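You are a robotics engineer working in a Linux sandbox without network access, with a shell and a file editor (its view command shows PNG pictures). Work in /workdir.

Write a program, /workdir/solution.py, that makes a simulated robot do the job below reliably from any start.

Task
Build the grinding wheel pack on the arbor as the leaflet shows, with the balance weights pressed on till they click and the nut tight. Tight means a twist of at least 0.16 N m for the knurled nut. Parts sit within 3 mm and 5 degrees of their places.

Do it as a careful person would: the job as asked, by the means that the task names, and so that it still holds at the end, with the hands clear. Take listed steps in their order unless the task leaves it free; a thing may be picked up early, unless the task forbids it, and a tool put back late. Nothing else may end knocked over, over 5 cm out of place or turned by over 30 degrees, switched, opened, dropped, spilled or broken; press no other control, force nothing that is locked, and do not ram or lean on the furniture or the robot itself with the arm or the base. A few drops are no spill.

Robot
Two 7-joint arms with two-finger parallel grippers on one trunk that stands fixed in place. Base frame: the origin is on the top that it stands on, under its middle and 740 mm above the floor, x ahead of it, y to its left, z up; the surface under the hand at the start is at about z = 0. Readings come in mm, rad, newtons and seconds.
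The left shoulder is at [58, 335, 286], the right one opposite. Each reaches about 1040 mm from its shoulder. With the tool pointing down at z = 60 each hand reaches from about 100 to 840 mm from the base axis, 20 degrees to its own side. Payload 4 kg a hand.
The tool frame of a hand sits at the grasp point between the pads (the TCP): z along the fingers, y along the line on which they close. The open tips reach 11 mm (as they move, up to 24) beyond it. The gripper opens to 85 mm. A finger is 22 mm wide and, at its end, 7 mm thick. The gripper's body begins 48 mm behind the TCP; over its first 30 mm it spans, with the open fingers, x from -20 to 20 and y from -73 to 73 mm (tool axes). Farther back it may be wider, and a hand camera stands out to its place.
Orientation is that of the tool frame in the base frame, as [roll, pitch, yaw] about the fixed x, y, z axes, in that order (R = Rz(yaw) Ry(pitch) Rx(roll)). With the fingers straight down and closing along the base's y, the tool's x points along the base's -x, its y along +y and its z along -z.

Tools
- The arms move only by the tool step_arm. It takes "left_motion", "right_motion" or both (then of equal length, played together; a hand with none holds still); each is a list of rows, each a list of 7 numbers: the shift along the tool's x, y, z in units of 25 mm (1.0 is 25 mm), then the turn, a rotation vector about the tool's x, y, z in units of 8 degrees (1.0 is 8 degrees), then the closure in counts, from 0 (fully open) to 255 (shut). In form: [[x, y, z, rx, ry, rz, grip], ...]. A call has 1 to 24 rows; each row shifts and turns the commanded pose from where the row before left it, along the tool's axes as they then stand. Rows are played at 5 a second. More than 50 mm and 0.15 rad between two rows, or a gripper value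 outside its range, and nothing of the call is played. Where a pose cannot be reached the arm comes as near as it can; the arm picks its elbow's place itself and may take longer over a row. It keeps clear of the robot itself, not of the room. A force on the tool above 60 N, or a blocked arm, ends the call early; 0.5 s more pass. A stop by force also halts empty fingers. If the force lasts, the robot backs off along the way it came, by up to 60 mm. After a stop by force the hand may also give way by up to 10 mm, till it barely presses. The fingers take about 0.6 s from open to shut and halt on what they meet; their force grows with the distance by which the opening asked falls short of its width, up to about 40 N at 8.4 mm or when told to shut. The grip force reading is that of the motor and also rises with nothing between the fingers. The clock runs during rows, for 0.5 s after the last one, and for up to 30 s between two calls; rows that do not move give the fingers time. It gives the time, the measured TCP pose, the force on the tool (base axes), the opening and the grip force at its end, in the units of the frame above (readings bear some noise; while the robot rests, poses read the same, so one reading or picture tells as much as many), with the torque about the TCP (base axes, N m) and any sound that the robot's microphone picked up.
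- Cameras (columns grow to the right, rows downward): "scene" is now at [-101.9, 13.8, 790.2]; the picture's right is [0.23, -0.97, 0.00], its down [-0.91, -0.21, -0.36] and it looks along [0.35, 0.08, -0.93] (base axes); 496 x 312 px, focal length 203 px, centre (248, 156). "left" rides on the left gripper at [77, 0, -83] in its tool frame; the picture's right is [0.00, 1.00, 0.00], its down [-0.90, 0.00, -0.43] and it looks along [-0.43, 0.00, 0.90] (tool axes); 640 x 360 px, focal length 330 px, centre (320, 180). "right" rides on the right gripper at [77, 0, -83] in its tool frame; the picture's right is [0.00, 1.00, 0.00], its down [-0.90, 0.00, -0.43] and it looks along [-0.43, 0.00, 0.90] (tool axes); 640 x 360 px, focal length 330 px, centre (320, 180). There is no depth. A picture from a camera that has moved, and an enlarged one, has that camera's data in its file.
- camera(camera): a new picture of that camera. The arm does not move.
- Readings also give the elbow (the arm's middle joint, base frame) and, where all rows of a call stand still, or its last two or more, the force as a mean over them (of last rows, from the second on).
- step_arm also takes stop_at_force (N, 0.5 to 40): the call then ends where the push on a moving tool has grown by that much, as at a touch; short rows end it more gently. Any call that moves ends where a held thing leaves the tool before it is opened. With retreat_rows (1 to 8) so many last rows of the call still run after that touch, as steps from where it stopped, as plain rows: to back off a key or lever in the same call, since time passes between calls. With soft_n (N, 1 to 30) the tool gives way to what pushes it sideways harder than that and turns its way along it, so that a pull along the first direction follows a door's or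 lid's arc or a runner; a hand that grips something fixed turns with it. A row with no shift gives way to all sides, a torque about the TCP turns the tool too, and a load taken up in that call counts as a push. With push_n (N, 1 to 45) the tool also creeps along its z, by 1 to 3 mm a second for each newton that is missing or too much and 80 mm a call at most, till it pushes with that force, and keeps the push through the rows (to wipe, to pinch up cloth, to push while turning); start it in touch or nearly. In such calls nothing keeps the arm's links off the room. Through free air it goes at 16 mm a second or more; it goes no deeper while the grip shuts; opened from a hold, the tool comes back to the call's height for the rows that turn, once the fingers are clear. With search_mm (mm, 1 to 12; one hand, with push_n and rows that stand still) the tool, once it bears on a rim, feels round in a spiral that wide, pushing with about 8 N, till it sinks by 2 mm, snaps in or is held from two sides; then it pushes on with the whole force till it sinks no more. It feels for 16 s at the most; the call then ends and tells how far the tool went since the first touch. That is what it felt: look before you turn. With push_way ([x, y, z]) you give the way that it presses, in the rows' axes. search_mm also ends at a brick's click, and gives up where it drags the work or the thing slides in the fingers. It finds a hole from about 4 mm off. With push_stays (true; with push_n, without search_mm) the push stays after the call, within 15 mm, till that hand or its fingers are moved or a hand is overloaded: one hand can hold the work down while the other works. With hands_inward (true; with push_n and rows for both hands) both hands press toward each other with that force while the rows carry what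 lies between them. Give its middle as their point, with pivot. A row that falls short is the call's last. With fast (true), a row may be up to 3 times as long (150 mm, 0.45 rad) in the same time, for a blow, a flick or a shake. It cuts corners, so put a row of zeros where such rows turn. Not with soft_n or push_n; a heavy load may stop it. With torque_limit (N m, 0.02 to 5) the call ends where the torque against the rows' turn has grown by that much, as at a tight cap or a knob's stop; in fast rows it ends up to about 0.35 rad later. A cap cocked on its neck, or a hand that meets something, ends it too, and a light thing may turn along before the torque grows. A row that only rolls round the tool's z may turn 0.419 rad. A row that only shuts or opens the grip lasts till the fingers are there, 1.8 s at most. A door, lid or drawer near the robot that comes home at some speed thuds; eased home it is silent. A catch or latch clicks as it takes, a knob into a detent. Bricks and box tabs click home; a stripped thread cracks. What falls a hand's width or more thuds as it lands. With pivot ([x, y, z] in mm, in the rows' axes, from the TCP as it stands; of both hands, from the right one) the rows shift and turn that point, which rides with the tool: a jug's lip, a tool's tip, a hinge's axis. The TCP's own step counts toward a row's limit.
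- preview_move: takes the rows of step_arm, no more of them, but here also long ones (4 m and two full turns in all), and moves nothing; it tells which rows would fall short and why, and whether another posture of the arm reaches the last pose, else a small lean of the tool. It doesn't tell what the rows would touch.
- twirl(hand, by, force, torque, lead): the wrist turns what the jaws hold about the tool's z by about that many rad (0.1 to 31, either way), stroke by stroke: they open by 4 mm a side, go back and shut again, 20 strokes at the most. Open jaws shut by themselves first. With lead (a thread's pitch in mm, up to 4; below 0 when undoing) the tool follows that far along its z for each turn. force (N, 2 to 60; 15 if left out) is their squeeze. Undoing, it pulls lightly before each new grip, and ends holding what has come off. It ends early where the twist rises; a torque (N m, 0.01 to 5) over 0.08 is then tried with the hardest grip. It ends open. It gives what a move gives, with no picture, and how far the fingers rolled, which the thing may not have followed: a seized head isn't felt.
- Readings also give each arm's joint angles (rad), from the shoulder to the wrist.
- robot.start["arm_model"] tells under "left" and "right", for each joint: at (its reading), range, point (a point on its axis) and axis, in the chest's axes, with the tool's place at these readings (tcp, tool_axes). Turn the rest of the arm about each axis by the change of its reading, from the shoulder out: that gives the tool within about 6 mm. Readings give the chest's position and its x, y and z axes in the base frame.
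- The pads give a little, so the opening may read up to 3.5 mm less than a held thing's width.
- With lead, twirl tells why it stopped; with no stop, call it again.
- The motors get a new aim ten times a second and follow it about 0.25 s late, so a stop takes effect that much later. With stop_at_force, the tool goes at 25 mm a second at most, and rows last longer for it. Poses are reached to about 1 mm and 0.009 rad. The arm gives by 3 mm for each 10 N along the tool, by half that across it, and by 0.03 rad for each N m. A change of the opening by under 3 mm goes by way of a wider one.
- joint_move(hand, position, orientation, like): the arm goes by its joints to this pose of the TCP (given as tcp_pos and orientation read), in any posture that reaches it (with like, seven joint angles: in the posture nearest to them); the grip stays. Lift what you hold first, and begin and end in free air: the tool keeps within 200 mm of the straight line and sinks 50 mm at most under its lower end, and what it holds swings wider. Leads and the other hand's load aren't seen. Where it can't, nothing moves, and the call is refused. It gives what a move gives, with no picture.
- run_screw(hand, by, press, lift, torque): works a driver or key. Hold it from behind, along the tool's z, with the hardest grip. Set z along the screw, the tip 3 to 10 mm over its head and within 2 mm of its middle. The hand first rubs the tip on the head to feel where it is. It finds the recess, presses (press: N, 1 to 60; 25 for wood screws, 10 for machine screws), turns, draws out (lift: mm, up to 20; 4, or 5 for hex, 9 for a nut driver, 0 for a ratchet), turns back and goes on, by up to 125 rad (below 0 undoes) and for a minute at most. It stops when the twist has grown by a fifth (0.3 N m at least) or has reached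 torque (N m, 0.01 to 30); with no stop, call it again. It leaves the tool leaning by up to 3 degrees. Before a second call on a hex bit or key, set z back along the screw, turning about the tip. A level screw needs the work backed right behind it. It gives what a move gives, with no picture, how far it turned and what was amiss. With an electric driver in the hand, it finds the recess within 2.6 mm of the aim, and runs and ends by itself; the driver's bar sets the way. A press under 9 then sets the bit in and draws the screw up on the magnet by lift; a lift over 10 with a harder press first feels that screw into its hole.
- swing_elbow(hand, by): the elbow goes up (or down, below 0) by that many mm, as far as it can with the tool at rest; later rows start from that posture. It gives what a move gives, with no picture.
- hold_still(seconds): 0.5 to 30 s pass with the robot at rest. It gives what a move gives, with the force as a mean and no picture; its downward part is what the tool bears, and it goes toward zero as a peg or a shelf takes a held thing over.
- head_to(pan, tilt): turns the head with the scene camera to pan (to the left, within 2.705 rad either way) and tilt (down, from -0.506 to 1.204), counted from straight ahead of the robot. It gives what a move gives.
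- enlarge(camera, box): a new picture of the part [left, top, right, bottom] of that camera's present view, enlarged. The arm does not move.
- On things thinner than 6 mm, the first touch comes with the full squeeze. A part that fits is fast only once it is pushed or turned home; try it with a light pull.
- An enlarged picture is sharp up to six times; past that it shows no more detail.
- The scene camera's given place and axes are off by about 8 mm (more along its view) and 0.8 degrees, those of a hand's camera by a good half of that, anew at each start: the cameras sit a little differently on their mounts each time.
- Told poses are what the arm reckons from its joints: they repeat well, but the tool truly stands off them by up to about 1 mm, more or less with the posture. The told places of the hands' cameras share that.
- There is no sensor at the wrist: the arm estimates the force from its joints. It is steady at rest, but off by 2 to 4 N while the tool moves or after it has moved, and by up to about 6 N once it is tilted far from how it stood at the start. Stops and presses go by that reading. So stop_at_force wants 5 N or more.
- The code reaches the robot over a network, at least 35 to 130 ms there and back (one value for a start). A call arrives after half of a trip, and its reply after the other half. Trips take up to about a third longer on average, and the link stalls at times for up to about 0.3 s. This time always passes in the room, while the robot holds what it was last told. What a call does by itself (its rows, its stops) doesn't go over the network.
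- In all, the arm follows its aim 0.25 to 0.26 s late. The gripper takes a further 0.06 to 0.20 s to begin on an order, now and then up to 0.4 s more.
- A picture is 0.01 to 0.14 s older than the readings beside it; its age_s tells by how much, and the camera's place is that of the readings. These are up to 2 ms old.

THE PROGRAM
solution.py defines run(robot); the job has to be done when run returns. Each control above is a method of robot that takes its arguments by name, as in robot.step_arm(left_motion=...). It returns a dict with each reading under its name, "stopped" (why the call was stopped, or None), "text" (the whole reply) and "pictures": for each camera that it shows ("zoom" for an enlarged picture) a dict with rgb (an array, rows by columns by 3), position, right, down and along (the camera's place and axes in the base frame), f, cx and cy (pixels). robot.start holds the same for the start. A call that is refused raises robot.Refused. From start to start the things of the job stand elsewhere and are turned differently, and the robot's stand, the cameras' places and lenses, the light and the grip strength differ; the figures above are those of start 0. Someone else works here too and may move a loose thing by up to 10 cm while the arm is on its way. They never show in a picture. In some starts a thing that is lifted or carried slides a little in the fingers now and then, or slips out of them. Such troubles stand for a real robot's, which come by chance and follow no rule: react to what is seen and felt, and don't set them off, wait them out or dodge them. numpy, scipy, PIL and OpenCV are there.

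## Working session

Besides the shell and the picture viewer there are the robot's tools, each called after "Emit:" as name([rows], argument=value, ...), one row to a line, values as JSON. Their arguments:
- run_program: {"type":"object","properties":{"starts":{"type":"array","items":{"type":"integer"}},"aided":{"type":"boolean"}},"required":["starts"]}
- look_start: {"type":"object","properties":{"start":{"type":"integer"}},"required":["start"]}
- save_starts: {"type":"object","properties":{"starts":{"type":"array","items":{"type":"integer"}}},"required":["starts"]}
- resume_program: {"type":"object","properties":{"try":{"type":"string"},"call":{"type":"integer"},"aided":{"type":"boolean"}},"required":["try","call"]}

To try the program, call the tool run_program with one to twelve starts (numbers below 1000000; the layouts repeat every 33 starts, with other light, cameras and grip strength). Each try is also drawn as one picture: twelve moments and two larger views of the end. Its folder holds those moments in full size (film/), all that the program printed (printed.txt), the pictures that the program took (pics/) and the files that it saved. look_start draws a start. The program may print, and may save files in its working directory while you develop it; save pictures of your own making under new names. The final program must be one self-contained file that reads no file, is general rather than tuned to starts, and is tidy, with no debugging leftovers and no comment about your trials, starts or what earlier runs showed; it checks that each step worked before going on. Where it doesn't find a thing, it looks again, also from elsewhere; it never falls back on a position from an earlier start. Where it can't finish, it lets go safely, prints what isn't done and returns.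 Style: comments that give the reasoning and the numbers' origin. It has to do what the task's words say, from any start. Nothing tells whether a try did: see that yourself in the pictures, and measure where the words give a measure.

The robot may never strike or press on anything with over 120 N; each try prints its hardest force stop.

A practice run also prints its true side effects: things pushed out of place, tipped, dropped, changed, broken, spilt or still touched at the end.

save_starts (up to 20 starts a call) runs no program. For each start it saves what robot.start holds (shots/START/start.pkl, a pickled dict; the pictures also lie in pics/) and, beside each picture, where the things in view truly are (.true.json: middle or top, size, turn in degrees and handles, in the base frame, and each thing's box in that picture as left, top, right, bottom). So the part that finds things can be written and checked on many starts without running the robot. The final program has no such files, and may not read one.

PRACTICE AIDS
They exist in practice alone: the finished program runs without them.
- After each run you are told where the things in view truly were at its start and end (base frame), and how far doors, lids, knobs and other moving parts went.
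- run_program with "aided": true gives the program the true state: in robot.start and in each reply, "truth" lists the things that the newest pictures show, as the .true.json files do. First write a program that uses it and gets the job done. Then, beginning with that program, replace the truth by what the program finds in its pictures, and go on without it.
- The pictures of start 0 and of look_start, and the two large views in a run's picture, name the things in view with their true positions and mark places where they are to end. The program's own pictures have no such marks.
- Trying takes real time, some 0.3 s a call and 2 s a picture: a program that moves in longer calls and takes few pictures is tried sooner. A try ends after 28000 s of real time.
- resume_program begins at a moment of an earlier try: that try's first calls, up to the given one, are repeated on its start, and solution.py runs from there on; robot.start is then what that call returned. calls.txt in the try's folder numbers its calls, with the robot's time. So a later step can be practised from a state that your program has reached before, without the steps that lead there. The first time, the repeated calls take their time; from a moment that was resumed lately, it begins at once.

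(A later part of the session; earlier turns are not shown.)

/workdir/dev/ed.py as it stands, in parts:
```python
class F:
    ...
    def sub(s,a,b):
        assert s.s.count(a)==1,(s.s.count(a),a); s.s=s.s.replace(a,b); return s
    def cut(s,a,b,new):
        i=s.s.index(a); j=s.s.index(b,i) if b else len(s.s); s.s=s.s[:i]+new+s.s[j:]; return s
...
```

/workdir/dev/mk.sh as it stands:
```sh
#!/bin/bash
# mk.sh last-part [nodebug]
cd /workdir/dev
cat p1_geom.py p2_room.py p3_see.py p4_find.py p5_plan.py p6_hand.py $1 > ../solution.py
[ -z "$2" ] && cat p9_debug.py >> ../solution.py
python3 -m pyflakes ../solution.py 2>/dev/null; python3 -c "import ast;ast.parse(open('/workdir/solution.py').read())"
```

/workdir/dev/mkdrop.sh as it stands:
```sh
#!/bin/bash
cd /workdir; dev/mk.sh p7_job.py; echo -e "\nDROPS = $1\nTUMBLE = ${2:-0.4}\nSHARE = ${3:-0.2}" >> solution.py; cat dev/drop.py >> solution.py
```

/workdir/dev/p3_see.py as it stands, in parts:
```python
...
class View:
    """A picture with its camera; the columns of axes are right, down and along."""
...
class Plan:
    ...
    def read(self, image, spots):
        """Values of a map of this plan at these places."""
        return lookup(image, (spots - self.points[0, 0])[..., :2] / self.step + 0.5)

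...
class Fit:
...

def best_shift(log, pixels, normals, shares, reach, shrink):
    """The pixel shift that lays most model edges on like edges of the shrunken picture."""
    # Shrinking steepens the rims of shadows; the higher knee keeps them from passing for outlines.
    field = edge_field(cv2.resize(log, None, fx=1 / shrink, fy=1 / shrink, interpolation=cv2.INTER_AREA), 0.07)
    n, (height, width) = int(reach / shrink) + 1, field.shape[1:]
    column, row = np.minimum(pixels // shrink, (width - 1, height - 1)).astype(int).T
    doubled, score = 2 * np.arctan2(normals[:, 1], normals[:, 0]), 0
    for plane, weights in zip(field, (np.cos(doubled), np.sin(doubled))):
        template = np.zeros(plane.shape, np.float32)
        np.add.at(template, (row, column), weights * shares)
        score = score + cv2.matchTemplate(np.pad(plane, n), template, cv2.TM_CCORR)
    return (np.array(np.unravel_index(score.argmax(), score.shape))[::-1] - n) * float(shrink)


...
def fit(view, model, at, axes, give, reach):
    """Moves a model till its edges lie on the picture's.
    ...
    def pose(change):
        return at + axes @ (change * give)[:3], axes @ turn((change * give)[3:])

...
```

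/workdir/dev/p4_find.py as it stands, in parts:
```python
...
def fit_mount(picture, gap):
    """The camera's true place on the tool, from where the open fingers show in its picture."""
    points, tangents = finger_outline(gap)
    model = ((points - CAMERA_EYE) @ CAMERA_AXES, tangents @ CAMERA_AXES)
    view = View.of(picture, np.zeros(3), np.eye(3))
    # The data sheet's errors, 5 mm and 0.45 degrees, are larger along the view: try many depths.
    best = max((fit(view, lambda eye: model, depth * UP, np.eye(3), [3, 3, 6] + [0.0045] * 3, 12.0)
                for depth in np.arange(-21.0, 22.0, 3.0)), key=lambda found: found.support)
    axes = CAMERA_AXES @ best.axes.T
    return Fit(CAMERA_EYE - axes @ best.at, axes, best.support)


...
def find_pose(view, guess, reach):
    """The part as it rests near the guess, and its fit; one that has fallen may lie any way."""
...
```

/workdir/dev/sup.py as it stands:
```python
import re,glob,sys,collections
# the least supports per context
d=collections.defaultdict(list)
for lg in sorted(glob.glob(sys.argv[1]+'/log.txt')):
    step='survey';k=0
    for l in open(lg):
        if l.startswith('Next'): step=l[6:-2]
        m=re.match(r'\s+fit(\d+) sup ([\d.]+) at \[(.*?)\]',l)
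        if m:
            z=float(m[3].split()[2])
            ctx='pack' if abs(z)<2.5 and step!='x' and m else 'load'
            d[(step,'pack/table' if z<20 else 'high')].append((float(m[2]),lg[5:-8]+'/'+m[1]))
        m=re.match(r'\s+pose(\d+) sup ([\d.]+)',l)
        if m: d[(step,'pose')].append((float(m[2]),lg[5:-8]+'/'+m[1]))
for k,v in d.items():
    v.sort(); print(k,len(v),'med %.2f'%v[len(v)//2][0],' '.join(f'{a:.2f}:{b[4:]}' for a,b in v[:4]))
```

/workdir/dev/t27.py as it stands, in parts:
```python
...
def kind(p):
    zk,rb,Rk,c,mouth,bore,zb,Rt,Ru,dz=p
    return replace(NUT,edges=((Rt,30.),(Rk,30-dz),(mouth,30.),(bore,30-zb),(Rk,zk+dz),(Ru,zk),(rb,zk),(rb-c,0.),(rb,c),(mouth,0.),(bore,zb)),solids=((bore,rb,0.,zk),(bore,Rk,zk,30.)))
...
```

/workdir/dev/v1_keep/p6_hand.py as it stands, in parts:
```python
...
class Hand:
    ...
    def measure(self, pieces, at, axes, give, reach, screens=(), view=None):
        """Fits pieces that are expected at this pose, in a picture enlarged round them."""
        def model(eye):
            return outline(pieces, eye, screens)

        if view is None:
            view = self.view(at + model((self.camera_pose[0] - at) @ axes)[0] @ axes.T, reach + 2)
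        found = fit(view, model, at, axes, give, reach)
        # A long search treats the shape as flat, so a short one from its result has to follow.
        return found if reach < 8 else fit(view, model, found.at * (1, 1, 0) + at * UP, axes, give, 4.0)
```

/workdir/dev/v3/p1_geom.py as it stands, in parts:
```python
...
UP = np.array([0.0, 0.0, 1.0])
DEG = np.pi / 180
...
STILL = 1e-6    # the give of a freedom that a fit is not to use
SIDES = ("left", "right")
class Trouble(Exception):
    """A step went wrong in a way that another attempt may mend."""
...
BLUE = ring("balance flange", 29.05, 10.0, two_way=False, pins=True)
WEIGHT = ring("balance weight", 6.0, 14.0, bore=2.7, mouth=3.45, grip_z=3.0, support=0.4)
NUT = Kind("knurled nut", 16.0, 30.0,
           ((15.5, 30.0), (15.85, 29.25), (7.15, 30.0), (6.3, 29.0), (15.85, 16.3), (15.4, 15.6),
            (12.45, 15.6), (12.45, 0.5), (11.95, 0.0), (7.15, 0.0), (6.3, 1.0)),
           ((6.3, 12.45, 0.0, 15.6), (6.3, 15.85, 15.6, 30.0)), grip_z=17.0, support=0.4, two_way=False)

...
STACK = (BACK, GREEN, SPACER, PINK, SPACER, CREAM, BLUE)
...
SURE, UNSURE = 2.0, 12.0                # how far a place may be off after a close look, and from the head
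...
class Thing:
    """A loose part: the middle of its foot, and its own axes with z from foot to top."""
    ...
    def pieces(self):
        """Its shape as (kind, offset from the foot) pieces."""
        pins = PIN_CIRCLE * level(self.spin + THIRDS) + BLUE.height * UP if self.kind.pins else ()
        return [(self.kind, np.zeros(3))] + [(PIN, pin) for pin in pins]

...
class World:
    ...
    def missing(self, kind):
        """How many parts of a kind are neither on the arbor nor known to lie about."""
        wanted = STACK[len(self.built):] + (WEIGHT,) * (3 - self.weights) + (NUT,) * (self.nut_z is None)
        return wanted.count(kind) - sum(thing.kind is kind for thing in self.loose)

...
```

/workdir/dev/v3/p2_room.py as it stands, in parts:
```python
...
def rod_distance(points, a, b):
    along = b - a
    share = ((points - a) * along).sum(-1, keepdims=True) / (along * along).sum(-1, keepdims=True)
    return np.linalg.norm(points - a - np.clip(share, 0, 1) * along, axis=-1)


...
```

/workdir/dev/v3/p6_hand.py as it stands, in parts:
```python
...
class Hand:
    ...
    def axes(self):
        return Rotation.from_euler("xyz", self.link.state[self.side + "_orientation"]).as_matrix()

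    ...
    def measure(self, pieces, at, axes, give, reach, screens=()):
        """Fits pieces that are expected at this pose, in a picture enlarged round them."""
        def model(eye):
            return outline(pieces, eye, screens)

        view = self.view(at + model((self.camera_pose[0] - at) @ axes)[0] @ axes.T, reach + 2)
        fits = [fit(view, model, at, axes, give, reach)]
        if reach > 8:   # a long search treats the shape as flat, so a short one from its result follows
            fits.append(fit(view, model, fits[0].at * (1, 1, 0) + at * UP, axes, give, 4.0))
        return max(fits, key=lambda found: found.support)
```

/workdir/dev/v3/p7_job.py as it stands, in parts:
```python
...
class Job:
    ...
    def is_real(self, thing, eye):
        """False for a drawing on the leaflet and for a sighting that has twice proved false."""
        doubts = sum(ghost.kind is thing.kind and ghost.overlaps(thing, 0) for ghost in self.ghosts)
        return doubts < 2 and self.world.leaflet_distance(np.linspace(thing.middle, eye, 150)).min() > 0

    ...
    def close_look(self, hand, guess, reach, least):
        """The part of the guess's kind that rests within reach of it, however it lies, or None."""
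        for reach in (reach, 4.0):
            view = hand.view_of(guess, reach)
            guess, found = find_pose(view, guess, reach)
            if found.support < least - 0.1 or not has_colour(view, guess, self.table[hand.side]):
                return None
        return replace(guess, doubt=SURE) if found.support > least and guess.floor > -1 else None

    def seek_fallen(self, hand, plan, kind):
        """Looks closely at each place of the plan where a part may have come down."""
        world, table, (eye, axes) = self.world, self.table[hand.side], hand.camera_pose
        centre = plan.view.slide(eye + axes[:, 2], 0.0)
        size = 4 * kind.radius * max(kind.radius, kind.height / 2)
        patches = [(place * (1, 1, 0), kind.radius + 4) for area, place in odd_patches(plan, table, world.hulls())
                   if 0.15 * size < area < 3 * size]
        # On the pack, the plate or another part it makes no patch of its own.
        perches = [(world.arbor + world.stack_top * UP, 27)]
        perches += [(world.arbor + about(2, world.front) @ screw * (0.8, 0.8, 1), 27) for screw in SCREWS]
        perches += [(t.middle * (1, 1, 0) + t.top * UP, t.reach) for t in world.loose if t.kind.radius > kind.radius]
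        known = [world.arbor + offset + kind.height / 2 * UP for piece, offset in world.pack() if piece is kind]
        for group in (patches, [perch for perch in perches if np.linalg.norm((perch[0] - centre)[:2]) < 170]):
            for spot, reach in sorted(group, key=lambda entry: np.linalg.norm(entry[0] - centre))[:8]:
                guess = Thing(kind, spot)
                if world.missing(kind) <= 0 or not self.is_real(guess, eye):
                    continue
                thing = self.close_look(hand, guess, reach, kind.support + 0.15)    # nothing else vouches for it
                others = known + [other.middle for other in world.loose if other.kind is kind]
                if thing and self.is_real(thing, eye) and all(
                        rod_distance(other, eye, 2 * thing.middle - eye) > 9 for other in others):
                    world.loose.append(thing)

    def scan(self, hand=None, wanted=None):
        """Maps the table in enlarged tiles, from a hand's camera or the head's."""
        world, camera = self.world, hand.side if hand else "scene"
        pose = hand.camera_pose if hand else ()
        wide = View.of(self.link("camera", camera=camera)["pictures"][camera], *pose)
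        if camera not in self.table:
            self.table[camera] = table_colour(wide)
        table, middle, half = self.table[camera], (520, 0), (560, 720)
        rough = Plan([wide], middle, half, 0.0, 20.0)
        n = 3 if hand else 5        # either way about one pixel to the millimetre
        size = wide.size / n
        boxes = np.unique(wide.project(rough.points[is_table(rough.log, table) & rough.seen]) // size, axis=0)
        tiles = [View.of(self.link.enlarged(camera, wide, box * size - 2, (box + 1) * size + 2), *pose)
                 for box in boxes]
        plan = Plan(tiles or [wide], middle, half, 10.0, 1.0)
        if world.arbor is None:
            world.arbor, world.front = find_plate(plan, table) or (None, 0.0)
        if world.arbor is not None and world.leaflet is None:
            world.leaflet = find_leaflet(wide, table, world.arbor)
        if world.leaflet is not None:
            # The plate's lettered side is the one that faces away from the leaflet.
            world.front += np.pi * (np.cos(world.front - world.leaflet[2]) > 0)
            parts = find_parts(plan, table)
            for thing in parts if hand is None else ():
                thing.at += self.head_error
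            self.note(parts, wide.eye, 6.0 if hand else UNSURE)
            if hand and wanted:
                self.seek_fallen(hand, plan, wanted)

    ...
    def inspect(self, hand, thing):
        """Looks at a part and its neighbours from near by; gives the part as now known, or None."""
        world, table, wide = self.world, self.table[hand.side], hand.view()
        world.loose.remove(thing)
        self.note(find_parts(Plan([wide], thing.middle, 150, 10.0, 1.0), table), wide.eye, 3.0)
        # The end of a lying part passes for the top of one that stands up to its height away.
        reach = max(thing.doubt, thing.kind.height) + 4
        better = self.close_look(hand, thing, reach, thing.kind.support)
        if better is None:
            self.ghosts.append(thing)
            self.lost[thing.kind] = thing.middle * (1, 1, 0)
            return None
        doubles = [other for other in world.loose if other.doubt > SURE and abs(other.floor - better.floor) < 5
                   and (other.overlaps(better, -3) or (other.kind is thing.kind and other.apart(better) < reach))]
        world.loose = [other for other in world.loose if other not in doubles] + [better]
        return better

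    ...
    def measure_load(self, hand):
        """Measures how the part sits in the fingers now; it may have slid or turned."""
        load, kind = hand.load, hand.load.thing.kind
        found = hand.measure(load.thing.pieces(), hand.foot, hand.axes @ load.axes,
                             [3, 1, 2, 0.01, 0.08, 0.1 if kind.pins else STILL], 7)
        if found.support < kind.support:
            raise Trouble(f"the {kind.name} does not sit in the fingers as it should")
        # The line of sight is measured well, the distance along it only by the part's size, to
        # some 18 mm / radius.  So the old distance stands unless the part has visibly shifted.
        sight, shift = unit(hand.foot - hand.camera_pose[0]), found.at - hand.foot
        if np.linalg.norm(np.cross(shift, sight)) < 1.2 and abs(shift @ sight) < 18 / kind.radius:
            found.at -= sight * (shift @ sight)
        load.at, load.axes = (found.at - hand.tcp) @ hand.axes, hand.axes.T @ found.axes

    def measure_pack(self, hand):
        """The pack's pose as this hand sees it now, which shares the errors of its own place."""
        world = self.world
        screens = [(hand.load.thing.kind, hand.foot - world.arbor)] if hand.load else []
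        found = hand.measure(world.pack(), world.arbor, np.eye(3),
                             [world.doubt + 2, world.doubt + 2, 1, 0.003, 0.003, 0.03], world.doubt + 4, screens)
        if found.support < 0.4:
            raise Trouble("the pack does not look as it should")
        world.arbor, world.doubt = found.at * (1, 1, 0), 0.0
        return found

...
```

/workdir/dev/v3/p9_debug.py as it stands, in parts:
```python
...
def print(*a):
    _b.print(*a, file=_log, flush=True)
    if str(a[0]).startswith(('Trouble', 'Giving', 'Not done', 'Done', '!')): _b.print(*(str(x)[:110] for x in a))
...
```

```bash
cd /workdir && cat > dev/t32.py <<'E'
import pickle,time,re
exec(open('/workdir/dev/tl.py').read())
KINDS={k.name:k for k in (*STACK,WEIGHT,NUT)}
from multiprocessing import Pool
rows=[]
for lg in sorted(sum([glob.glob(a+'/log.txt') for a in sys.argv[1:]],[])):
    ls=open(lg).read().split('\n')
    for i,l in enumerate(ls):
        m=re.match(r'\s+pose(\d+) sup ([\d.]+) n (\d+) (.*?)\*? mid \[(.*?)\] floor (\S+) lean (\d+).*reach (\d+)',l)
        if m and not('wrong colour' in ls[i+1] or float(m[2])<0.35 or m[8]=='27'): rows.append((lg[:-7]+f'fit{m[1]}.pkl',float(m[2]),np.array(m[5].split(),float),int(m[7])))
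def one(r):
    d=pickle.load(open(r[0],'rb')); v=View(d['rgb'].astype(np.float32),d['eye'],d['axes'],d['f'],d['centre'])
    t,f=find_pose(v,Thing(KINDS[d['kind']],d['at'],axes=d['rot']),d['reach'])
    return r[0][5:-4],d['kind'],r[1],f.support,np.linalg.norm(t.middle-r[2]),r[3],round(t.lean/DEG)
cv2.setNumThreads(1)
R=Pool(2).map(one,rows)
for k in KINDS:
    a=np.array([r[2:4] for r in R if r[1]==k]); print(k,len(a),'mean',a.mean(0),'min',a.min(0))
for r in R:
    if abs(r[3]-r[2])>0.12 or r[4]>0.6 or abs(r[5]-r[6])%180>10 and abs(r[5]-r[6])<170 or (r[1]!='balance weight' and r[5]!=r[6]): print('%s %s %.2f -> %.2f moved %.1f lean %d -> %d'%r)
E
time python3 dev/t32.py 'runs/030*' 'runs/029*2[17]' 'runs/027*2[34]'
```

```text
back flange 36 mean [0.97 0.97] min [0.93 0.95]
green wheel 32 mean [0.96 0.96] min [0.9  0.91]
spacer ring 68 mean [0.85 0.84] min [0.64 0.64]
pink wheel 32 mean [0.89 0.89] min [0.83 0.83]
cream wheel 34 mean [0.79 0.79] min [0.5 0.5]
balance flange 34 mean [0.94 0.94] min [0.86 0.71]
balance weight 206 mean [0.9  0.91] min [0.36 0.32]
knurled nut 64 mean [0.76 0.81] min [0.45 0.57]
027_start23/fit066 balance weight 0.84 -> 0.99 moved 0.4 lean 0 -> 0
027_start23/fit113 knurled nut 0.80 -> 0.93 moved 0.1 lean 180 -> 180
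027_start23/fit114 knurled nut 0.60 -> 0.84 moved 0.2 lean 180 -> 180
027_start23/fit117 knurled nut 0.90 -> 0.96 moved 0.4 lean 79 -> 78
027_start23/fit118 knurled nut 0.65 -> 0.70 moved 0.4 lean 79 -> 78
027_start23/fit128 knurled nut 0.60 -> 0.86 moved 0.2 lean 180 -> 180
027_start24/fit118 balance weight 0.93 -> 0.94 moved 1.2 lean 0 -> 0
027_start24/fit135 balance weight 0.99 -> 0.99 moved 1.4 lean 0 -> 0
027_start24/fit140 balance weight 0.58 -> 0.32 moved 14.6 lean 89 -> 84
027_start24/fit143 balance weight 0.94 -> 0.96 moved 2.0 lean 0 -> 0
027_start24/fit180 knurled nut 0.59 -> 0.84 moved 4.4 lean 180 -> 180
027_start24/fit183 knurled nut 0.83 -> 0.92 moved 0.4 lean 91 -> 90
027_start24/fit184 knurled nut 0.57 -> 0.71 moved 0.5 lean 91 -> 90
027_start24/fit185 knurled nut 0.57 -> 0.71 moved 4.7 lean 89 -> 89
027_start24/fit186 knurled nut 0.45 -> 0.79 moved 4.3 lean 89 -> 89
027_start24/fit188 knurled nut 0.69 -> 0.77 moved 4.2 lean 89 -> 90
027_start24/fit189 knurled nut 0.49 -> 0.75 moved 0.5 lean 90 -> 90
027_start24/fit192 knurled nut 0.80 -> 0.92 moved 0.5 lean 91 -> 90
027_start24/fit193 knurled nut 0.61 -> 0.74 moved 0.5 lean 91 -> 90
029_start21/fit072 balance weight 0.74 -> 0.94 moved 0.6 lean 180 -> 0
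029_start21/fit118 balance weight 0.58 -> 0.90 moved 3.6 lean 88 -> 89
029_start27/fit065 balance weight 0.78 -> 0.90 moved 0.0 lean 180 -> 0
029_start27/fit066 balance weight 0.68 -> 0.91 moved 1.8 lean 92 -> 0
029_start27/fit089 balance weight 0.59 -> 0.41 moved 0.2 lean 89 -> 90
029_start27/fit092 balance weight 0.52 -> 0.69 moved 1.1 lean 89 -> 90
029_start27/fit096 balance weight 0.77 -> 0.64 moved 25.1 lean 88 -> 90
029_start27/fit135 balance weight 0.77 -> 0.92 moved 0.1 lean 180 -> 0
030_start1/fit082 balance weight 0.36 -> 0.55 moved 1.9 lean 88 -> 89
030_start1/fit107 balance weight 0.45 -> 0.42 moved 0.8 lean 88 -> 88
030_start1/fit108 balance weight 0.37 -> 0.37 moved 5.1 lean 88 -> 88
030_start28/fit058 balance flange 0.91 -> 0.85 moved 0.3 lean 180 -> 0
030_start29/fit058 balance flange 0.86 -> 0.71 moved 1.1 lean 180 -> 0
030_start3/fit060 balance flange 0.92 -> 0.86 moved 0.9 lean 180 -> 0
030_start3/fit091 knurled nut 0.53 -> 0.67 moved 0.2 lean 0 -> 0
030_start32/fit099 balance weight 0.55 -> 0.81 moved 0.5 lean 88 -> 89
030_start32/fit100 balance weight 0.56 -> 0.77 moved 0.3 lean 88 -> 90
real	1m30.217s
user	2m42.236s
sys	0m11.047s
```

```bash
cd /workdir/dev && cat > /tmp/e.py <<'E'
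from ed import F
with F('p1_geom.py') as f:
    f.sub(", grip_z=3.0, support=0.4)",", grip_z=3.0)")
    f.sub("grip_z=17.0, support=0.4, two_way","grip_z=17.0, two_way")
with F('p7_job.py') as f:
    f.sub('''        return replace(guess, doubt=SURE) if found.support > least and guess.floor > -1 else None
''','''        return guess if found.support > least and guess.floor > -1 else None
''')
    f.cut('''        for group in (patches, [perch''','''    def scan(''','''        perches = [perch for perch in perches if np.linalg.norm((perch[0] - centre)[:2]) < 170]
        # The less there is to vouch for a place, the better the fit has to be.
        for group, least in ((patches, kind.support + 0.1), (perches, kind.support + 0.2)):
            for spot, reach in sorted(group, key=lambda entry: np.linalg.norm(entry[0] - centre))[:8]:
                guess = Thing(kind, spot, doubt=3.0)
                if world.missing(kind) <= 0 or not self.is_real(guess, eye):
                    continue
                thing = self.close_look(hand, guess, reach, least)
                others = known + [other.middle for other in world.loose if other.kind is kind]
                if thing and self.is_real(thing, eye) and all(
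                        rod_distance(other, eye, 2 * thing.middle - eye) > 9 for other in others):
                    world.loose.append(thing)

''')
    f.sub("        better = self.close_look(hand, thing, reach, thing.kind.support)","        better = self.close_look(hand, replace(thing, doubt=SURE), reach, thing.kind.support)")
    f.cut('''        found = hand.measure(load.thing.pieces(), hand.foot''','''        if found.support < kind.support:
            raise Trouble(f"the {kind.name} does not sit''','''        found, give = Fit(hand.foot, hand.axes @ load.axes, 0.0), [3, 1, 2, 0.01, 0.08, 0.1 if kind.pins else STILL]
        for _ in range(3):      # one that has slid far is caught up with in steps
            if found.support < 0.65:
                found = better_fit(found, hand.measure(load.thing.pieces(), found.at, found.axes, give, 7))
''')
    f.sub('''        if found.support < 0.4:
            raise Trouble("the pack''','''        if found.support < 0.3:     # the fingers may hide half of it
            raise Trouble("the pack''')
with F('p3_see.py') as f:
    f.sub('''def best_shift(''','''def better_fit(*fits):
    return max(fits, key=lambda found: found.support)


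def best_shift(''')
with F('p4_find.py') as f:
    f.sub('''    best = max((fit(view, lambda eye: model, depth * UP, np.eye(3), [3, 3, 6] + [0.0045] * 3, 12.0)
                for depth in np.arange(-21.0, 22.0, 3.0)), key=lambda found: found.support)
''','''    best = better_fit(*(fit(view, lambda eye: model, depth * UP, np.eye(3), [3, 3, 6] + [0.0045] * 3, 12.0)
                        for depth in np.arange(-21.0, 22.0, 3.0)))
''')
with F('p6_hand.py') as f:
    f.cut('''        fits = [fit(view, model, at, axes, give, reach)]''',None,'''        found = fit(view, model, at, axes, give, reach)
        if reach > 8:   # a long search treats the shape as flat, so a short one from its result follows
            found = better_fit(found, fit(view, model, found.at * (1, 1, 0) + at * UP, axes, give, 4.0))
        return found
''')
E
PYTHONPATH=. python3 /tmp/e.py && cd .. && dev/mk.sh p7_job.py && grep -h "world" runs/030*/log.txt | sed 's/.*mounts//' | tr '\n' ' '; ls shots | wc -l; ls dev/t*.py; grep -l fit_mount dev/t*.py
```

```text
 [np.float64(0.92), np.float64(0.9)]  [np.float64(0.95), np.float64(0.92)]  [np.float64(0.93), np.float64(0.94)]  [np.float64(0.91), np.float64(0.91)]  [np.float64(0.91), np.float64(0.91)]  [np.float64(0.93), np.float64(0.94)]  [np.float64(0.91), np.float64(0.92)]  [np.float64(0.94), np.float64(0.98)]  [np.float64(0.96), np.float64(0.94)]  [np.float64(0.91), np.float64(0.97)]  [np.float64(0.91), np.float64(0.89)]  [np.float64(0.95), np.float64(0.98)] 33
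dev/t10.py
dev/t11.py
dev/t12.py
dev/t13.py
dev/t14.py
dev/t15.py
dev/t16.py
dev/t17.py
dev/t18.py
dev/t19.py
dev/t2.py
dev/t20.py
dev/t21.py
dev/t22.py
dev/t23.py
dev/t24.py
dev/t25.py
dev/t26.py
dev/t27.py
dev/t28.py
dev/t29.py
dev/t3.py
dev/t30.py
dev/t31.py
dev/t31v.py
dev/t32.py
dev/t4.py
dev/t5.py
dev/t6.py
dev/t7.py
dev/t8.py
dev/t9.py
dev/tl.py
dev/t14.py
dev/t15.py
dev/t16.py
dev/t17.py
dev/t19.py
```

```bash
cd /workdir && cat > dev/t33.py <<'E'
exec(open('/workdir/dev/tl.py').read())
from multiprocessing import Pool
old=open('dev/v3/p3_see.py').read()+open('dev/v3/p4_find.py').read(); new=open('dev/p3_see.py').read()+open('dev/p4_find.py').read()
def one(a):
    s,side=a; st=pickle.load(open(f'shots/{s}/start.pkl','rb')); r=[]
    for src in (old,new):
        exec(src,globals()); r.append(fit_mount(st['pictures'][side],st[side+'_finger_gap']))
    return s,side,r[0].support,r[1].support,r[1].at-r[0].at,Rotation.from_matrix(r[0].axes.T@r[1].axes).as_rotvec()/DEG
cv2.setNumThreads(1)
R=Pool(2).map(one,[(s,h) for s in range(33) for h in SIDES])
a=np.array([r[2:4] for r in R]); print(a.mean(0),a.min(0)); d=np.array([r[4] for r in R]); print(d.mean(0),d.std(0),abs(d).max(0)); d=np.array([r[5] for r in R]); print(d.mean(0),d.std(0),abs(d).max(0))
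for r in R:
    if r[3]<0.85 or abs(r[4]).max()>0.6: print(r)
E
time python3 dev/t33.py
```

```text
[0.93 0.93] [0.88 0.86]
[ 0.03 -0.   -0.05] [0.02 0.01 0.04] [0.18 0.05 0.28]
[-0.  0.  0.] [0.   0.   0.01] [0.01 0.01 0.03]
real	0m56.206s
user	1m27.053s
sys	0m14.895s
```

```bash
cd /workdir && cat dev/mkdrop.sh; cat dev/p8*.py 2>/dev/null
```

```text
#!/bin/bash
cd /workdir; dev/mk.sh p7_job.py; echo -e "\nDROPS = $1\nTUMBLE = ${2:-0.4}\nSHARE = ${3:-0.2}" >> solution.py; cat dev/drop.py >> solution.py
```

```bash
cd /workdir && cat dev/drop.py; dev/mkdrop.sh "{'balance weight':2,'knurled nut':1,'balance flange':1,'spacer ring':1}" 0.4 0.3
```

```text
# ---- development only: let parts fall on purpose to practise the recovery ----
_rng = np.random.default_rng()
_drops = dict(DROPS)
_line0 = Job.line_up
def _line(self, hand, seat):
    if _drops.get(seat.kind.name, 0) > 0:
        _drops[seat.kind.name] -= 1
        load = hand.load
        o = self.seat_options(hand, load, seat)
        path = route(Room(self.world, hand), hand.joints, o.best()[1], load.balls())
        share = min(1.0, _rng.uniform(0.0, SHARE))
        line = np.concatenate([np.linspace(a, b, 20) for a, b in zip([hand.joints] + path, path)])
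        k = int(share * (len(line) - 1))
        self.park(hand.other)
        hand.follow(path[:k // 20] + [line[k]])
        t = _rng.normal(0, TUMBLE, 2).clip(-1, 1)
        hand.counts = int(255 * (1 - (load.gap + 8) / 85)); hand.load = None
        v = _rng.normal(0, 0.15, 2)
        hand.rows([[v[0], v[1], 0, t[0] * .3, t[1], 0]] * 3)
        print(f"! dropped {seat.kind.name} at {hand.tcp.round()} share {share:.2f}")
        raise Slipped(seat.kind, hand.tcp * (1, 1, 0))
    return _line0(self, hand, seat)
Job.line_up = _line
_insp0 = Job.inspect
def _insp(self, hand, thing):
    t = _insp0(self, hand, thing)
    if t and t.kind is WEIGHT and _drops.get('flip', 0) > 0 and t.lean == 0:
        _drops['flip'] -= 1
        t.marked = True; f = t.flipped(); t.at, t.axes = f.at, f.axes
        print('! flipping a weight on purpose')
    return t
Job.inspect = _insp
_pw0 = Job.put_weight
_later = _drops.pop('later', 0)
def _pw(self):
    _pw0(self)
    if self.world.weights == 1: _drops['balance weight'] = _later
Job.put_weight = _pw
```

Emit:
run_program(starts=[21,22,26,9])

```text
start 21: the program ran to its end; ended at 803 s after 488 calls; force stops 0; side effects: none; picture: runs/031_start21/film.png
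truly, at the start (base frame, mm): back flange middle [475.0, 169.0, 5.0], turned 35.0 degrees; abrasive wheel middle [329.0, 35.0, 7.0], turned 101.0 degrees; spacer ring middle [750.0, -108.0, 5.0], turned 121.0 degrees; abrasive wheel middle [713.0, 82.0, 7.0], turned 135.0 degrees; spacer ring middle [615.0, 116.0, 5.0], turned 89.0 degrees; abrasive wheel middle [711.0, 197.0, 7.0], turned 9.0 degrees; balance flange middle [344.0, -69.0, 9.0], turned -5.0 degrees; balance weight middle [477.0, -51.0, 7.0], turned -11.0 degrees; balance weight middle [423.0, 91.0, 7.0], turned -135.0 degrees; knurled nut middle [873.0, 137.0, 15.0], turned 45.0 degrees; leaflet middle [494.0, -283.0, 133.0], turned 171.0 degrees
truly, at the end (base frame, mm): abrasive wheel middle [520.0, 20.0, 58.0], turned -5.0 degrees; abrasive wheel middle [520.0, 20.0, 80.0], turned 120.0 degrees; abrasive wheel middle [520.0, 20.0, 102.0], turned -21.0 degrees; balance flange middle [520.0, 20.0, 117.0], turned 61.0 degrees; balance weight middle [520.0, 43.0, 125.0], turned -4.0 degrees; balance weight middle [500.0, 8.0, 125.0], turned 73.0 degrees; balance weight middle [540.0, 9.0, 125.0], turned -52.0 degrees; knurled nut middle [520.0, 20.0, 134.0], turned 21.0 degrees
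! dropped spacer ring at [642. -63. 128.] share 0.29
Trouble: the spacer ring slipped out of the fingers.
! dropped balance flange at [378. -80. 113.] share 0.21
Trouble: the balance flange slipped out of the fingers.
! dropped balance weight at [441.  42. 107.] share 0.19
Trouble: the balance weight slipped out of the fingers.
! dropped balance weight at [490. -58. 106.] share 0.08
Trouble: the balance weight slipped out of the fingers.
! dropped knurled nut at [593.  56. 180.] share 0.29
Trouble: the knurled nut slipped out of the fingers.
Done: the pack is built and its nut is tight.

start 22: the program ran to its end; ended at 798 s after 525 calls; force stops 0; side effects: none; picture: runs/031_start22/film.png
truly, at the start (base frame, mm): back flange middle [248.0, 335.0, 5.0], turned 76.0 degrees; abrasive wheel middle [355.0, -409.0, 7.0], turned 86.0 degrees; spacer ring middle [104.0, 36.0, 5.0], turned 39.0 degrees; abrasive wheel middle [153.0, 200.0, 7.0], turned 68.0 degrees; spacer ring middle [329.0, -320.0, 5.0], turned 47.0 degrees; abrasive wheel middle [383.0, -65.0, 7.0], turned 82.0 degrees; balance flange middle [204.0, -203.0, 9.0], turned -88.0 degrees; balance weight middle [393.0, -190.0, 7.0], turned 146.0 degrees; knurled nut middle [186.0, 18.0, 15.0], turned 83.0 degrees; leaflet middle [589.0, -124.0, 133.0], turned -94.0 degrees
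truly, at the end (base frame, mm): abrasive wheel middle [280.0, -80.0, 58.0], turned 116.0 degrees; abrasive wheel middle [280.0, -80.0, 80.0], turned 54.0 degrees; abrasive wheel middle [280.0, -80.0, 102.0], turned 84.0 degrees; balance flange middle [280.0, -80.0, 117.0], turned -90.0 degrees; balance weight middle [291.0, -100.0, 125.0], turned -123.0 degrees; balance weight middle [292.0, -60.0, 125.0], turned -54.0 degrees; balance weight middle [257.0, -80.0, 125.0], turned -38.0 degrees; knurled nut middle [280.0, -80.0, 134.0], turned -64.0 degrees
Trouble: the back flange is not between the fingers.
! dropped spacer ring at [ 320. -316.  105.] share 0.13
Trouble: the spacer ring slipped out of the fingers.
! dropped balance flange at [ 279. -176.  103.] share 0.29
Trouble: the balance flange slipped out of the fingers.
! dropped balance weight at [ 395. -158.  110.] share 0.19
Trouble: the balance weight slipped out of the fingers.
! dropped balance weight at [ 233. -268.  150.] share 0.24
Trouble: the balance weight slipped out of the fingers.
Trouble: the balance weight did not click.
! dropped knurled nut at [196.   2. 120.] share 0.19
Trouble: the knurled nut slipped out of the fingers.
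Done: the pack is built and its nut is tight.

start 26: the program ran to its end; ended at 723 s after 484 calls; force stops 0; side effects: none; picture: runs/031_start26/film.png
truly, at the start (base frame, mm): back flange middle [644.0, -77.0, 5.0], turned -173.0 degrees; abrasive wheel middle [341.0, 78.0, 7.0], turned 51.0 degrees; spacer ring middle [484.0, -122.0, 5.0], turned -85.0 degrees; abrasive wheel middle [130.0, -181.0, 7.0], turned -48.0 degrees; spacer ring middle [568.0, -124.0, 5.0], turned -119.0 degrees; abrasive wheel middle [257.0, -95.0, 7.0], turned -75.0 degrees; balance flange middle [641.0, 101.0, 9.0], turned 58.0 degrees; balance weight middle [527.0, 67.0, 7.0], turned -4.0 degrees; balance weight middle [353.0, -12.0, 7.0], turned 145.0 degrees; balance weight middle [725.0, -48.0, 7.0], turned -164.0 degrees; knurled nut middle [411.0, -140.0, 15.0], turned -123.0 degrees; leaflet middle [503.0, 275.0, 133.0], turned -4.0 degrees
truly, at the end (base frame, mm): back flange middle [480.0, -20.0, 47.0], turned -143.0 degrees; abrasive wheel middle [480.0, -20.0, 58.0], turned 22.0 degrees; spacer ring middle [480.0, -20.0, 91.0], turned 5.0 degrees; abrasive wheel middle [480.0, -20.0, 80.0], turned -153.0 degrees; spacer ring middle [480.0, -20.0, 69.0], turned -150.0 degrees; abrasive wheel middle [480.0, -20.0, 102.0], turned -119.0 degrees; balance flange middle [480.0, -20.0, 117.0], turned 1.0 degrees; balance weight middle [460.0, -9.0, 125.0], turned -4.0 degrees; balance weight middle [500.0, -9.0, 125.0], turned 145.0 degrees; balance weight middle [480.0, -43.0, 125.0], turned 98.0 degrees; knurled nut middle [480.0, -20.0, 134.0], turned 150.0 degrees
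! dropped spacer ring at [ 565. -120.  101.] share 0.02
Trouble: the spacer ring slipped out of the fingers.
! dropped balance flange at [641.  75.  98.] share 0.06
Trouble: the balance flange slipped out of the fingers.
! dropped balance weight at [653. -45. 118.] share 0.28
Trouble: the balance weight slipped out of the fingers.
! dropped balance weight at [630.  33. 119.] share 0.14
Trouble: the balance weight slipped out of the fingers.
! dropped knurled nut at [ 431. -129.  124.] share 0.21
Trouble: the knurled nut slipped out of the fingers.
Done: the pack is built and its nut is tight.

start 9: the program ran to its end; ended at 802 s after 529 calls; force stops 0; side effects: none; picture: runs/031_start9/film.png
truly, at the start (base frame, mm): back flange middle [134.0, -266.0, 5.0], turned -174.0 degrees; abrasive wheel middle [270.0, -18.0, 7.0], turned -42.0 degrees; spacer ring middle [183.0, 2.0, 5.0], turned 25.0 degrees; abrasive wheel middle [383.0, -102.0, 7.0], turned -52.0 degrees; spacer ring middle [178.0, -92.0, 5.0], turned -178.0 degrees; abrasive wheel middle [90.0, -62.0, 7.0], turned -173.0 degrees; balance flange middle [409.0, -199.0, 9.0], turned 177.0 degrees; knurled nut middle [261.0, 109.0, 15.0], turned 22.0 degrees; leaflet middle [572.0, -45.0, 133.0], turned -88.0 degrees
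truly, at the end (base frame, mm): abrasive wheel middle [280.0, -130.0, 58.0], turned -26.0 degrees; abrasive wheel middle [280.0, -130.0, 80.0], turned -22.0 degrees; abrasive wheel middle [280.0, -130.0, 102.0], turned -67.0 degrees; balance flange middle [280.0, -130.0, 117.0], turned -90.0 degrees; balance weight middle [291.0, -150.0, 125.0], turned -151.0 degrees; balance weight middle [291.0, -110.0, 125.0], turned -94.0 degrees; balance weight middle [257.0, -130.0, 125.0], turned -37.0 degrees; knurled nut middle [280.0, -130.0, 134.0], turned -92.0 degrees
! dropped spacer ring at [217. -35. 102.] share 0.22
Trouble: the spacer ring slipped out of the fingers.
Trouble: the balance flange slipped out of the fingers.
! dropped balance flange at [ 369. -153.  154.] share 0.24
Trouble: the balance flange slipped out of the fingers.
! dropped balance weight at [ 351. -251.  104.] share 0.16
Trouble: the balance weight slipped out of the fingers.
! dropped balance weight at [ 233. -411.  115.] share 0.08
Trouble: the balance weight slipped out of the fingers.
Trouble: the knurled nut slipped out of the fingers.
! dropped knurled nut at [294.   9. 129.] share 0.09
Trouble: the knurled nut slipped out of the fingers.
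Done: the pack is built and its nut is tight.
```

```bash
cd /workdir && ls runs | tail -5 && tail -5 solution.py && python3 dev/sup.py 'runs/031*' | cut -c1-170
```

```text
030_start6
031_start21
031_start22
031_start26
031_start9
_later = _drops.pop('later', 0)
def _pw(self):
    _pw0(self)
    if self.world.weights == 1: _drops['balance weight'] = _later
Job.put_weight = _pw
('survey', 'pack/table') 16 med 0.82 0.69:start21/003 0.70:start21/004 0.76:start22/003 0.76:start22/004
('put on the back flange', 'pose') 11 med 0.97 0.04:start22/008 0.93:start22/009 0.96:start21/005 0.96:start21/006
('put on the back flange', 'pack/table') 13 med 0.76 0.09:start22/007 0.58:start21/011 0.62:start21/010 0.70:start22/015
('put on the back flange', 'high') 19 med 0.96 0.86:start22/012 0.87:start22/017 0.88:start21/008 0.88:start21/013
('put on the green wheel', 'pose') 8 med 0.95 0.91:start21/015 0.92:start21/014 0.92:start22/019 0.94:start9/014
('put on the green wheel', 'pack/table') 8 med 0.95 0.69:start21/019 0.84:start22/023 0.87:start9/019 0.91:start26/022
('put on the green wheel', 'high') 16 med 0.94 0.78:start22/025 0.81:start21/021 0.90:start21/018 0.91:start21/020
('put on the spacer ring', 'pose') 24 med 0.82 0.58:start21/026 0.60:start21/051 0.65:start22/030 0.66:start22/026
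('put on the spacer ring', 'pack/table') 20 med 0.82 0.54:start21/053 0.60:start21/028 0.63:start21/024 0.63:start22/028
('put on the spacer ring', 'high') 47 med 0.87 0.60:start21/036 0.60:start21/037 0.60:start21/039 0.60:start21/040
('put on the pink wheel', 'pose') 8 med 0.90 0.84:start22/039 0.87:start21/043 0.89:start9/035 0.90:start22/038
('put on the pink wheel', 'pack/table') 8 med 0.86 0.65:start21/047 0.73:start26/042 0.74:start22/043 0.77:start9/039
('put on the pink wheel', 'high') 23 med 0.92 0.76:start21/050 0.78:start22/045 0.80:start9/044 0.88:start21/048
('put on the cream wheel', 'pose') 8 med 0.82 0.31:start21/061 0.43:start21/060 0.66:start22/055 0.75:start26/057
('put on the cream wheel', 'pack/table') 8 med 0.78 0.59:start21/062 0.59:start21/065 0.71:start22/059 0.76:start26/058
('put on the cream wheel', 'high') 20 med 0.81 0.58:start21/068 0.59:start22/061 0.70:start21/063 0.71:start21/064
('put on the balance flange', 'pose') 18 med 0.93 0.78:start21/069 0.83:start21/070 0.84:start21/073 0.87:start21/074
('put on the balance flange', 'pack/table') 14 med 0.87 0.42:start21/078 0.74:start21/071 0.74:start22/071 0.80:start26/076
('put on the balance flange', 'high') 25 med 0.90 0.75:start22/073 0.78:start21/072 0.82:start21/076 0.83:start21/077
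('press on a balance weight', 'pose') 67 med 0.94 0.38:start21/086 0.38:start26/114 0.43:start26/115 0.44:start26/095
('press on a balance weight', 'pack/table') 37 med 0.88 0.45:start21/121 0.50:start22/112 0.52:start21/100 0.57:start9/095
('press on a balance weight', 'high') 62 med 0.88 0.67:start22/102 0.73:start22/098 0.77:start21/105 0.81:start9/085
('put on the knurled nut', 'pose') 30 med 0.83 0.61:start9/130 0.67:start9/126 0.69:start21/134 0.71:start21/130
('put on the knurled nut', 'pack/table') 18 med 0.78 0.58:start26/131 0.60:start9/127 0.65:start26/127 0.66:start22/136
('put on the knurled nut', 'high') 22 med 0.80 0.66:start9/124 0.67:start22/133 0.70:start22/129 0.73:start22/125
('tighten the knurled nut', 'high') 16 med 0.83 0.68:start22/142 0.74:start9/140 0.78:start9/137 0.80:start22/143
```

```bash
cd /workdir && grep -n "Trouble\|not between\|REFUSED\|no plan" runs/031*/log.txt runs/030*/log.txt | grep -v slipped | cut -c1-220; grep -B14 -A12 "not between" runs/030_start31/log.txt | cut -c1-220
```

```text
runs/031_start21/log.txt:53:   REFUSED joint_move joint_move was refused: it found no way there; nothing moved right [384.33  51.84  90.3 ] [ 0.81  0.56 -0.21  2.07  1.2   0.29 -1.36]
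runs/031_start21/log.txt:324:   REFUSED joint_move joint_move was refused: it found no way there; nothing moved right [471.38  -8.48 175.62] [ 0.71  0.41 -0.    1.92  0.19  0.4  -0.34]
runs/031_start22/log.txt:25:Trouble: the back flange is not between the fingers.
runs/031_start22/log.txt:326:Trouble: the balance weight did not click.
runs/031_start26/log.txt:229:   REFUSED joint_move joint_move was refused: it found no way there; nothing moved right [422.41 -21.68 169.32] [ 1.02  0.4  -0.    2.1  -2.02 -0.56  1.21]
runs/031_start9/log.txt:406:   REFUSED joint_move joint_move was refused: it found no way there; nothing moved right [380.99  90.31 118.62] [ 0.45  0.73 -0.15  1.73  2.3  -0.83 -0.13]
runs/031_start9/log.txt:407:   REFUSED joint_move joint_move was refused: it found no way there; nothing moved right [479.3  208.01 185.56] [ 0.54  0.7  -0.2   1.69  1.69 -0.44 -0.26]
runs/031_start9/log.txt:431:   REFUSED joint_move joint_move was refused: it found no way there; nothing moved right [323.33  -2.94  90.86] [ 0.32  0.89 -0.    1.79  2.24 -1.21 -0.44]
runs/030_start0/log.txt:56:   REFUSED joint_move joint_move was refused: it found no way there; nothing moved left [301.03 -55.4  199.11] [ 0.82  0.21 -0.03  2.28  1.73 -0.25 -0.83]
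runs/030_start1/log.txt:55:   REFUSED joint_move joint_move was refused: it found no way there; nothing moved right [569.72  -9.61 169.23] [ 0.58  0.52 -0.    1.86  0.2   0.16 -0.24]
runs/030_start1/log.txt:146:   REFUSED joint_move joint_move was refused: it found no way there; nothing moved right [576.73  -4.84 175.24] [ 0.58  0.52  0.    1.83  0.17  0.18 -0.21]
runs/030_start1/log.txt:198:   REFUSED joint_move joint_move was refused: it found no way there; nothing moved right [601.29 -35.44 168.99] [ 0.26  0.65 -0.    1.6  -0.83  0.7   1.58]
runs/030_start1/log.txt:324:   REFUSED joint_move joint_move was refused: it found no way there; nothing moved right [533.18 -45.67  65.76] [ 0.58  0.67 -0.04  2.   -1.45 -0.15 -0.51]
runs/030_start1/log.txt:327:   REFUSED joint_move joint_move was refused: it found no way there; nothing moved right [511.26 -51.53 106.67] [ 0.96  0.67  0.07  2.06 -1.51 -0.6   0.1 ]
runs/030_start1/log.txt:349:   REFUSED joint_move joint_move was refused: it found no way there; nothing moved right [609.48   5.97 174.82] [ 0.31  0.7  -0.    1.49 -0.8   0.75  1.54]
runs/030_start1/log.txt:350:   REFUSED joint_move joint_move was refused: it found no way there; nothing moved right [573.19  71.27 158.71] [ 0.46  0.64 -0.08  1.75 -1.23  0.3   1.3 ]
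runs/030_start2/log.txt:81:   REFUSED joint_move joint_move was refused: it found no way there; nothing moved left [405.49 -15.82 163.37] [ 0.72  0.35 -0.19  2.18  1.35  0.2  -1.36]
runs/030_start29/log.txt:127:   REFUSED joint_move joint_move was refused: it found no way there; nothing moved left [594.4   -2.61 192.66] [ 0.63  0.52  0.13  1.88 -1.58  0.09  1.2 ]
runs/030_start3/log.txt:153:   REFUSED joint_move joint_move was refused: it found no way there; nothing moved left [372.66  -4.21 182.79] [ 0.35  0.45 -0.04  2.   -0.98  0.84  1.9 ]
runs/030_start3/log.txt:154:   REFUSED joint_move joint_move was refused: it found no way there; nothing moved left [401.21 -36.99 108.36] [ 0.75  0.5  -0.    2.13 -1.42  0.11  1.24]
runs/030_start3/log.txt:183:   REFUSED joint_move joint_move was refused: it found no way there; nothing moved left [484.69   3.73 218.12] [ 0.68  0.31 -0.05  2.12 -1.52 -0.13  1.27]
runs/030_start30/log.txt:124:   REFUSED joint_move joint_move was refused: it found no way there; nothing moved right [544.84 -54.87 172.09] [ 0.4   0.45 -0.    1.97 -0.97  0.26  1.28]
runs/030_start31/log.txt:26:Trouble: the back flange is not between the fingers.
runs/030_start31/log.txt:189:   REFUSED joint_move joint_move was refused: it found no way there; nothing moved right [379.41 -29.46 184.56] [ 0.25  0.44 -0.04  2.02 -0.96  0.88  1.96]
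runs/030_start31/log.txt:190:   REFUSED joint_move joint_move was refused: it found no way there; nothing moved right [398.02  71.46 117.98] [ 0.75  0.52 -0.    2.07 -1.32  0.21  1.4 ]
runs/030_start32/log.txt:104:   REFUSED joint_move joint_move was refused: it found no way there; nothing moved left [ 310.79 -177.83  169.45] [ 0.8   0.64  0.    1.64 -0.83  0.87  1.85]
runs/030_start32/log.txt:321:   REFUSED joint_move joint_move was refused: it found no way there; nothing moved right [425.75 166.83 153.32] [ 1.05  0.64 -0.15  1.74 -1.99 -0.57  0.24]
runs/030_start32/log.txt:356:Trouble: the balance weight did not click.
runs/030_start32/log.txt:372:   REFUSED joint_move joint_move was refused: it found no way there; nothing moved right [ 339.08 -474.14   70.82] [-1.1   0.6  -0.13  2.26  2.31 -0.64  0.08]
runs/030_start5/log.txt:102:   REFUSED joint_move joint_move was refused: it found no way there; nothing moved left [ 248.47 -228.36  169.78] [ 1.33  0.5   0.    1.89  0.83  0.23 -1.05]
runs/030_start5/log.txt:155:   REFUSED joint_move joint_move was refused: it found no way there; nothing moved left [ 248.66 -228.6   169.44] [ 1.33  0.51  0.    1.88  0.75  0.24 -0.97]
runs/030_start5/log.txt:157:   REFUSED joint_move joint_move was refused: it found no way there; nothing moved left [ 248.66 -228.6   169.44] [ 1.33  0.51  0.    1.88  0.75  0.24 -0.97]
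runs/030_start6/log.txt:152:   REFUSED joint_move joint_move was refused: it found no way there; nothing moved left [420.48 -20.31 169.02] [ 1.08  0.47  0.    1.96  0.98  0.65 -1.87]
runs/030_start6/log.txt:176:   REFUSED joint_move joint_move was refused: it found no way there; nothing moved left [463.3   25.54 188.84] [ 0.68  0.31  0.05  2.18  1.64 -0.03 -1.33]
   world [479.11 -22.21   0.  ] front 270.0 leaflet [441.86 291.04   1.74] mounts [np.float64(0.94), np.float64(0.98)]
Next: put on the back flange.
   plan right back flange mid [250.46  91.88   4.5 ] floor 0.0 lean 0 head 0 spin 0 tilt 45 cost 7.7 phi 135 rest None gap 44.0 14.0 
  #32 34.5 joint_move r  [616.9, -226.0, 507.3] F[-0.4, -0.6, 2.0] T0.33 gap 85.0/0.0  dq 0.03
  #33 38.4 joint_move r  [711.1, 19.5, 355.8] F[-2.1, -1.9, 3.0] T0.59 gap 85.0/0.0  dq 0.03
  #34 42.2 joint_move r  [285.0, 56.9, 92.0] F[1.5, -0.1, 0.1] T-0.1 gap 85.0/0.0  dq 0.01
  #35 43.2 step_arm r  [285.2, 57.0, 92.0] F[1.3, 0.2, -0.3] T-0.09 gap 58.5/0.0  
   pose005 sup 0.98 n 132 back flange mid [250.69  92.67   4.5 ] floor 0.0 lean 0 head 0 spin 0 from [250.46  91.88   4.5 ] reach 16
   pose006 sup 0.99 n 132 back flange mid [250.7   92.64   4.5 ] floor -0.0 lean 0 head 0 spin 0 from [250.69  92.67   4.5 ] reach 4
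   plan right back flange mid [250.7   92.64   4.5 ] floor -0.0 lean 0 head 0 spin 0 tilt 45 cost 1.7 phi 135 rest None gap 44.0 14.0 ready
  #39 45.3 step_arm r  [255.7, 87.0, 46.4] F[1.0, -0.4, -1.1] T-0.1 gap 58.1/0.0  
  #40 46.8 step_arm r {'stop_at_force': 8} [256.1, 87.5, 25.4] F[0.8, 0.2, -0.1] T-0.04 gap 58.1/0.0  
   fit007 sup 0.18 at [256.8   95.     4.46] moved [ 6.1   2.36 -0.04] turned [-0. -0.  0.]
  #42 48.1 step_arm r  [256.0, 87.8, 65.6] F[0.5, 0.9, -2.5] T-0.09 gap 58.1/0.1  
Trouble: the back flange is not between the fingers.
  #43 49.3 step_arm r  [256.2, 87.8, 65.3] F[-0.2, 0.3, -1.0] T-0.19 gap 72.2/0.1  
  #44 50.7 step_arm r  [256.0, 87.8, 99.6] F[0.5, 0.2, -0.5] T0.01 gap 72.5/0.1  
   plan right back flange mid [250.7   92.64   4.5 ] floor -0.0 lean 0 head 0 spin 0 tilt 45 cost 1.7 phi 135 rest None gap 44.0 14.0 ready
  #45 51.9 joint_move r  [285.6, 57.6, 91.9] F[-0.6, 1.6, 0.9] T0.02 gap 72.2/0.1  dq 0.01
  #46 52.8 step_arm r  [285.7, 57.3, 92.0] F[2.1, 0.4, -0.1] T0.04 gap 58.1/0.1  
   pose008 sup 0.10 n 138 back flange mid [235.38  88.27  21.19] floor -0.0 lean 59 head 21 spin -1 from [250.7   92.64   4.5 ] reach 13
   plan right back flange mid [187.2  115.95   4.5 ] floor 0.0 lean 0 head 0 spin 0 tilt 45 cost 7.2 phi 135 rest None gap 44.0 14.0 
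  #49 56.9 joint_move r  [222.2, 81.1, 91.3] F[1.3, -0.3, -0.9] T-0.11 gap 58.1/0.0  dq 0.01
  #50 57.6 step_arm r  [222.3, 81.1, 91.3] F[0.7, -0.5, -1.0] T-0.18 gap 58.1/0.0  
   pose009 sup 0.98 n 133 back flange mid [186.96 115.22   4.5 ] floor 0.0 lean 0 head 0 spin 0 from [187.2  115.95   4.5 ] reach 13
   pose010 sup 0.98 n 133 back flange mid [186.96 115.21   4.5 ] floor -0.0 lean 0 head 0 spin 0 from [186.96 115.22   4.5 ] reach 4
   plan right back flange mid [186.96 115.21   4.5 ] floor -0.0 lean 0 head 0 spin 0 tilt 45 cost 2.2 phi 135 rest None gap 44.0 14.0 ready
```

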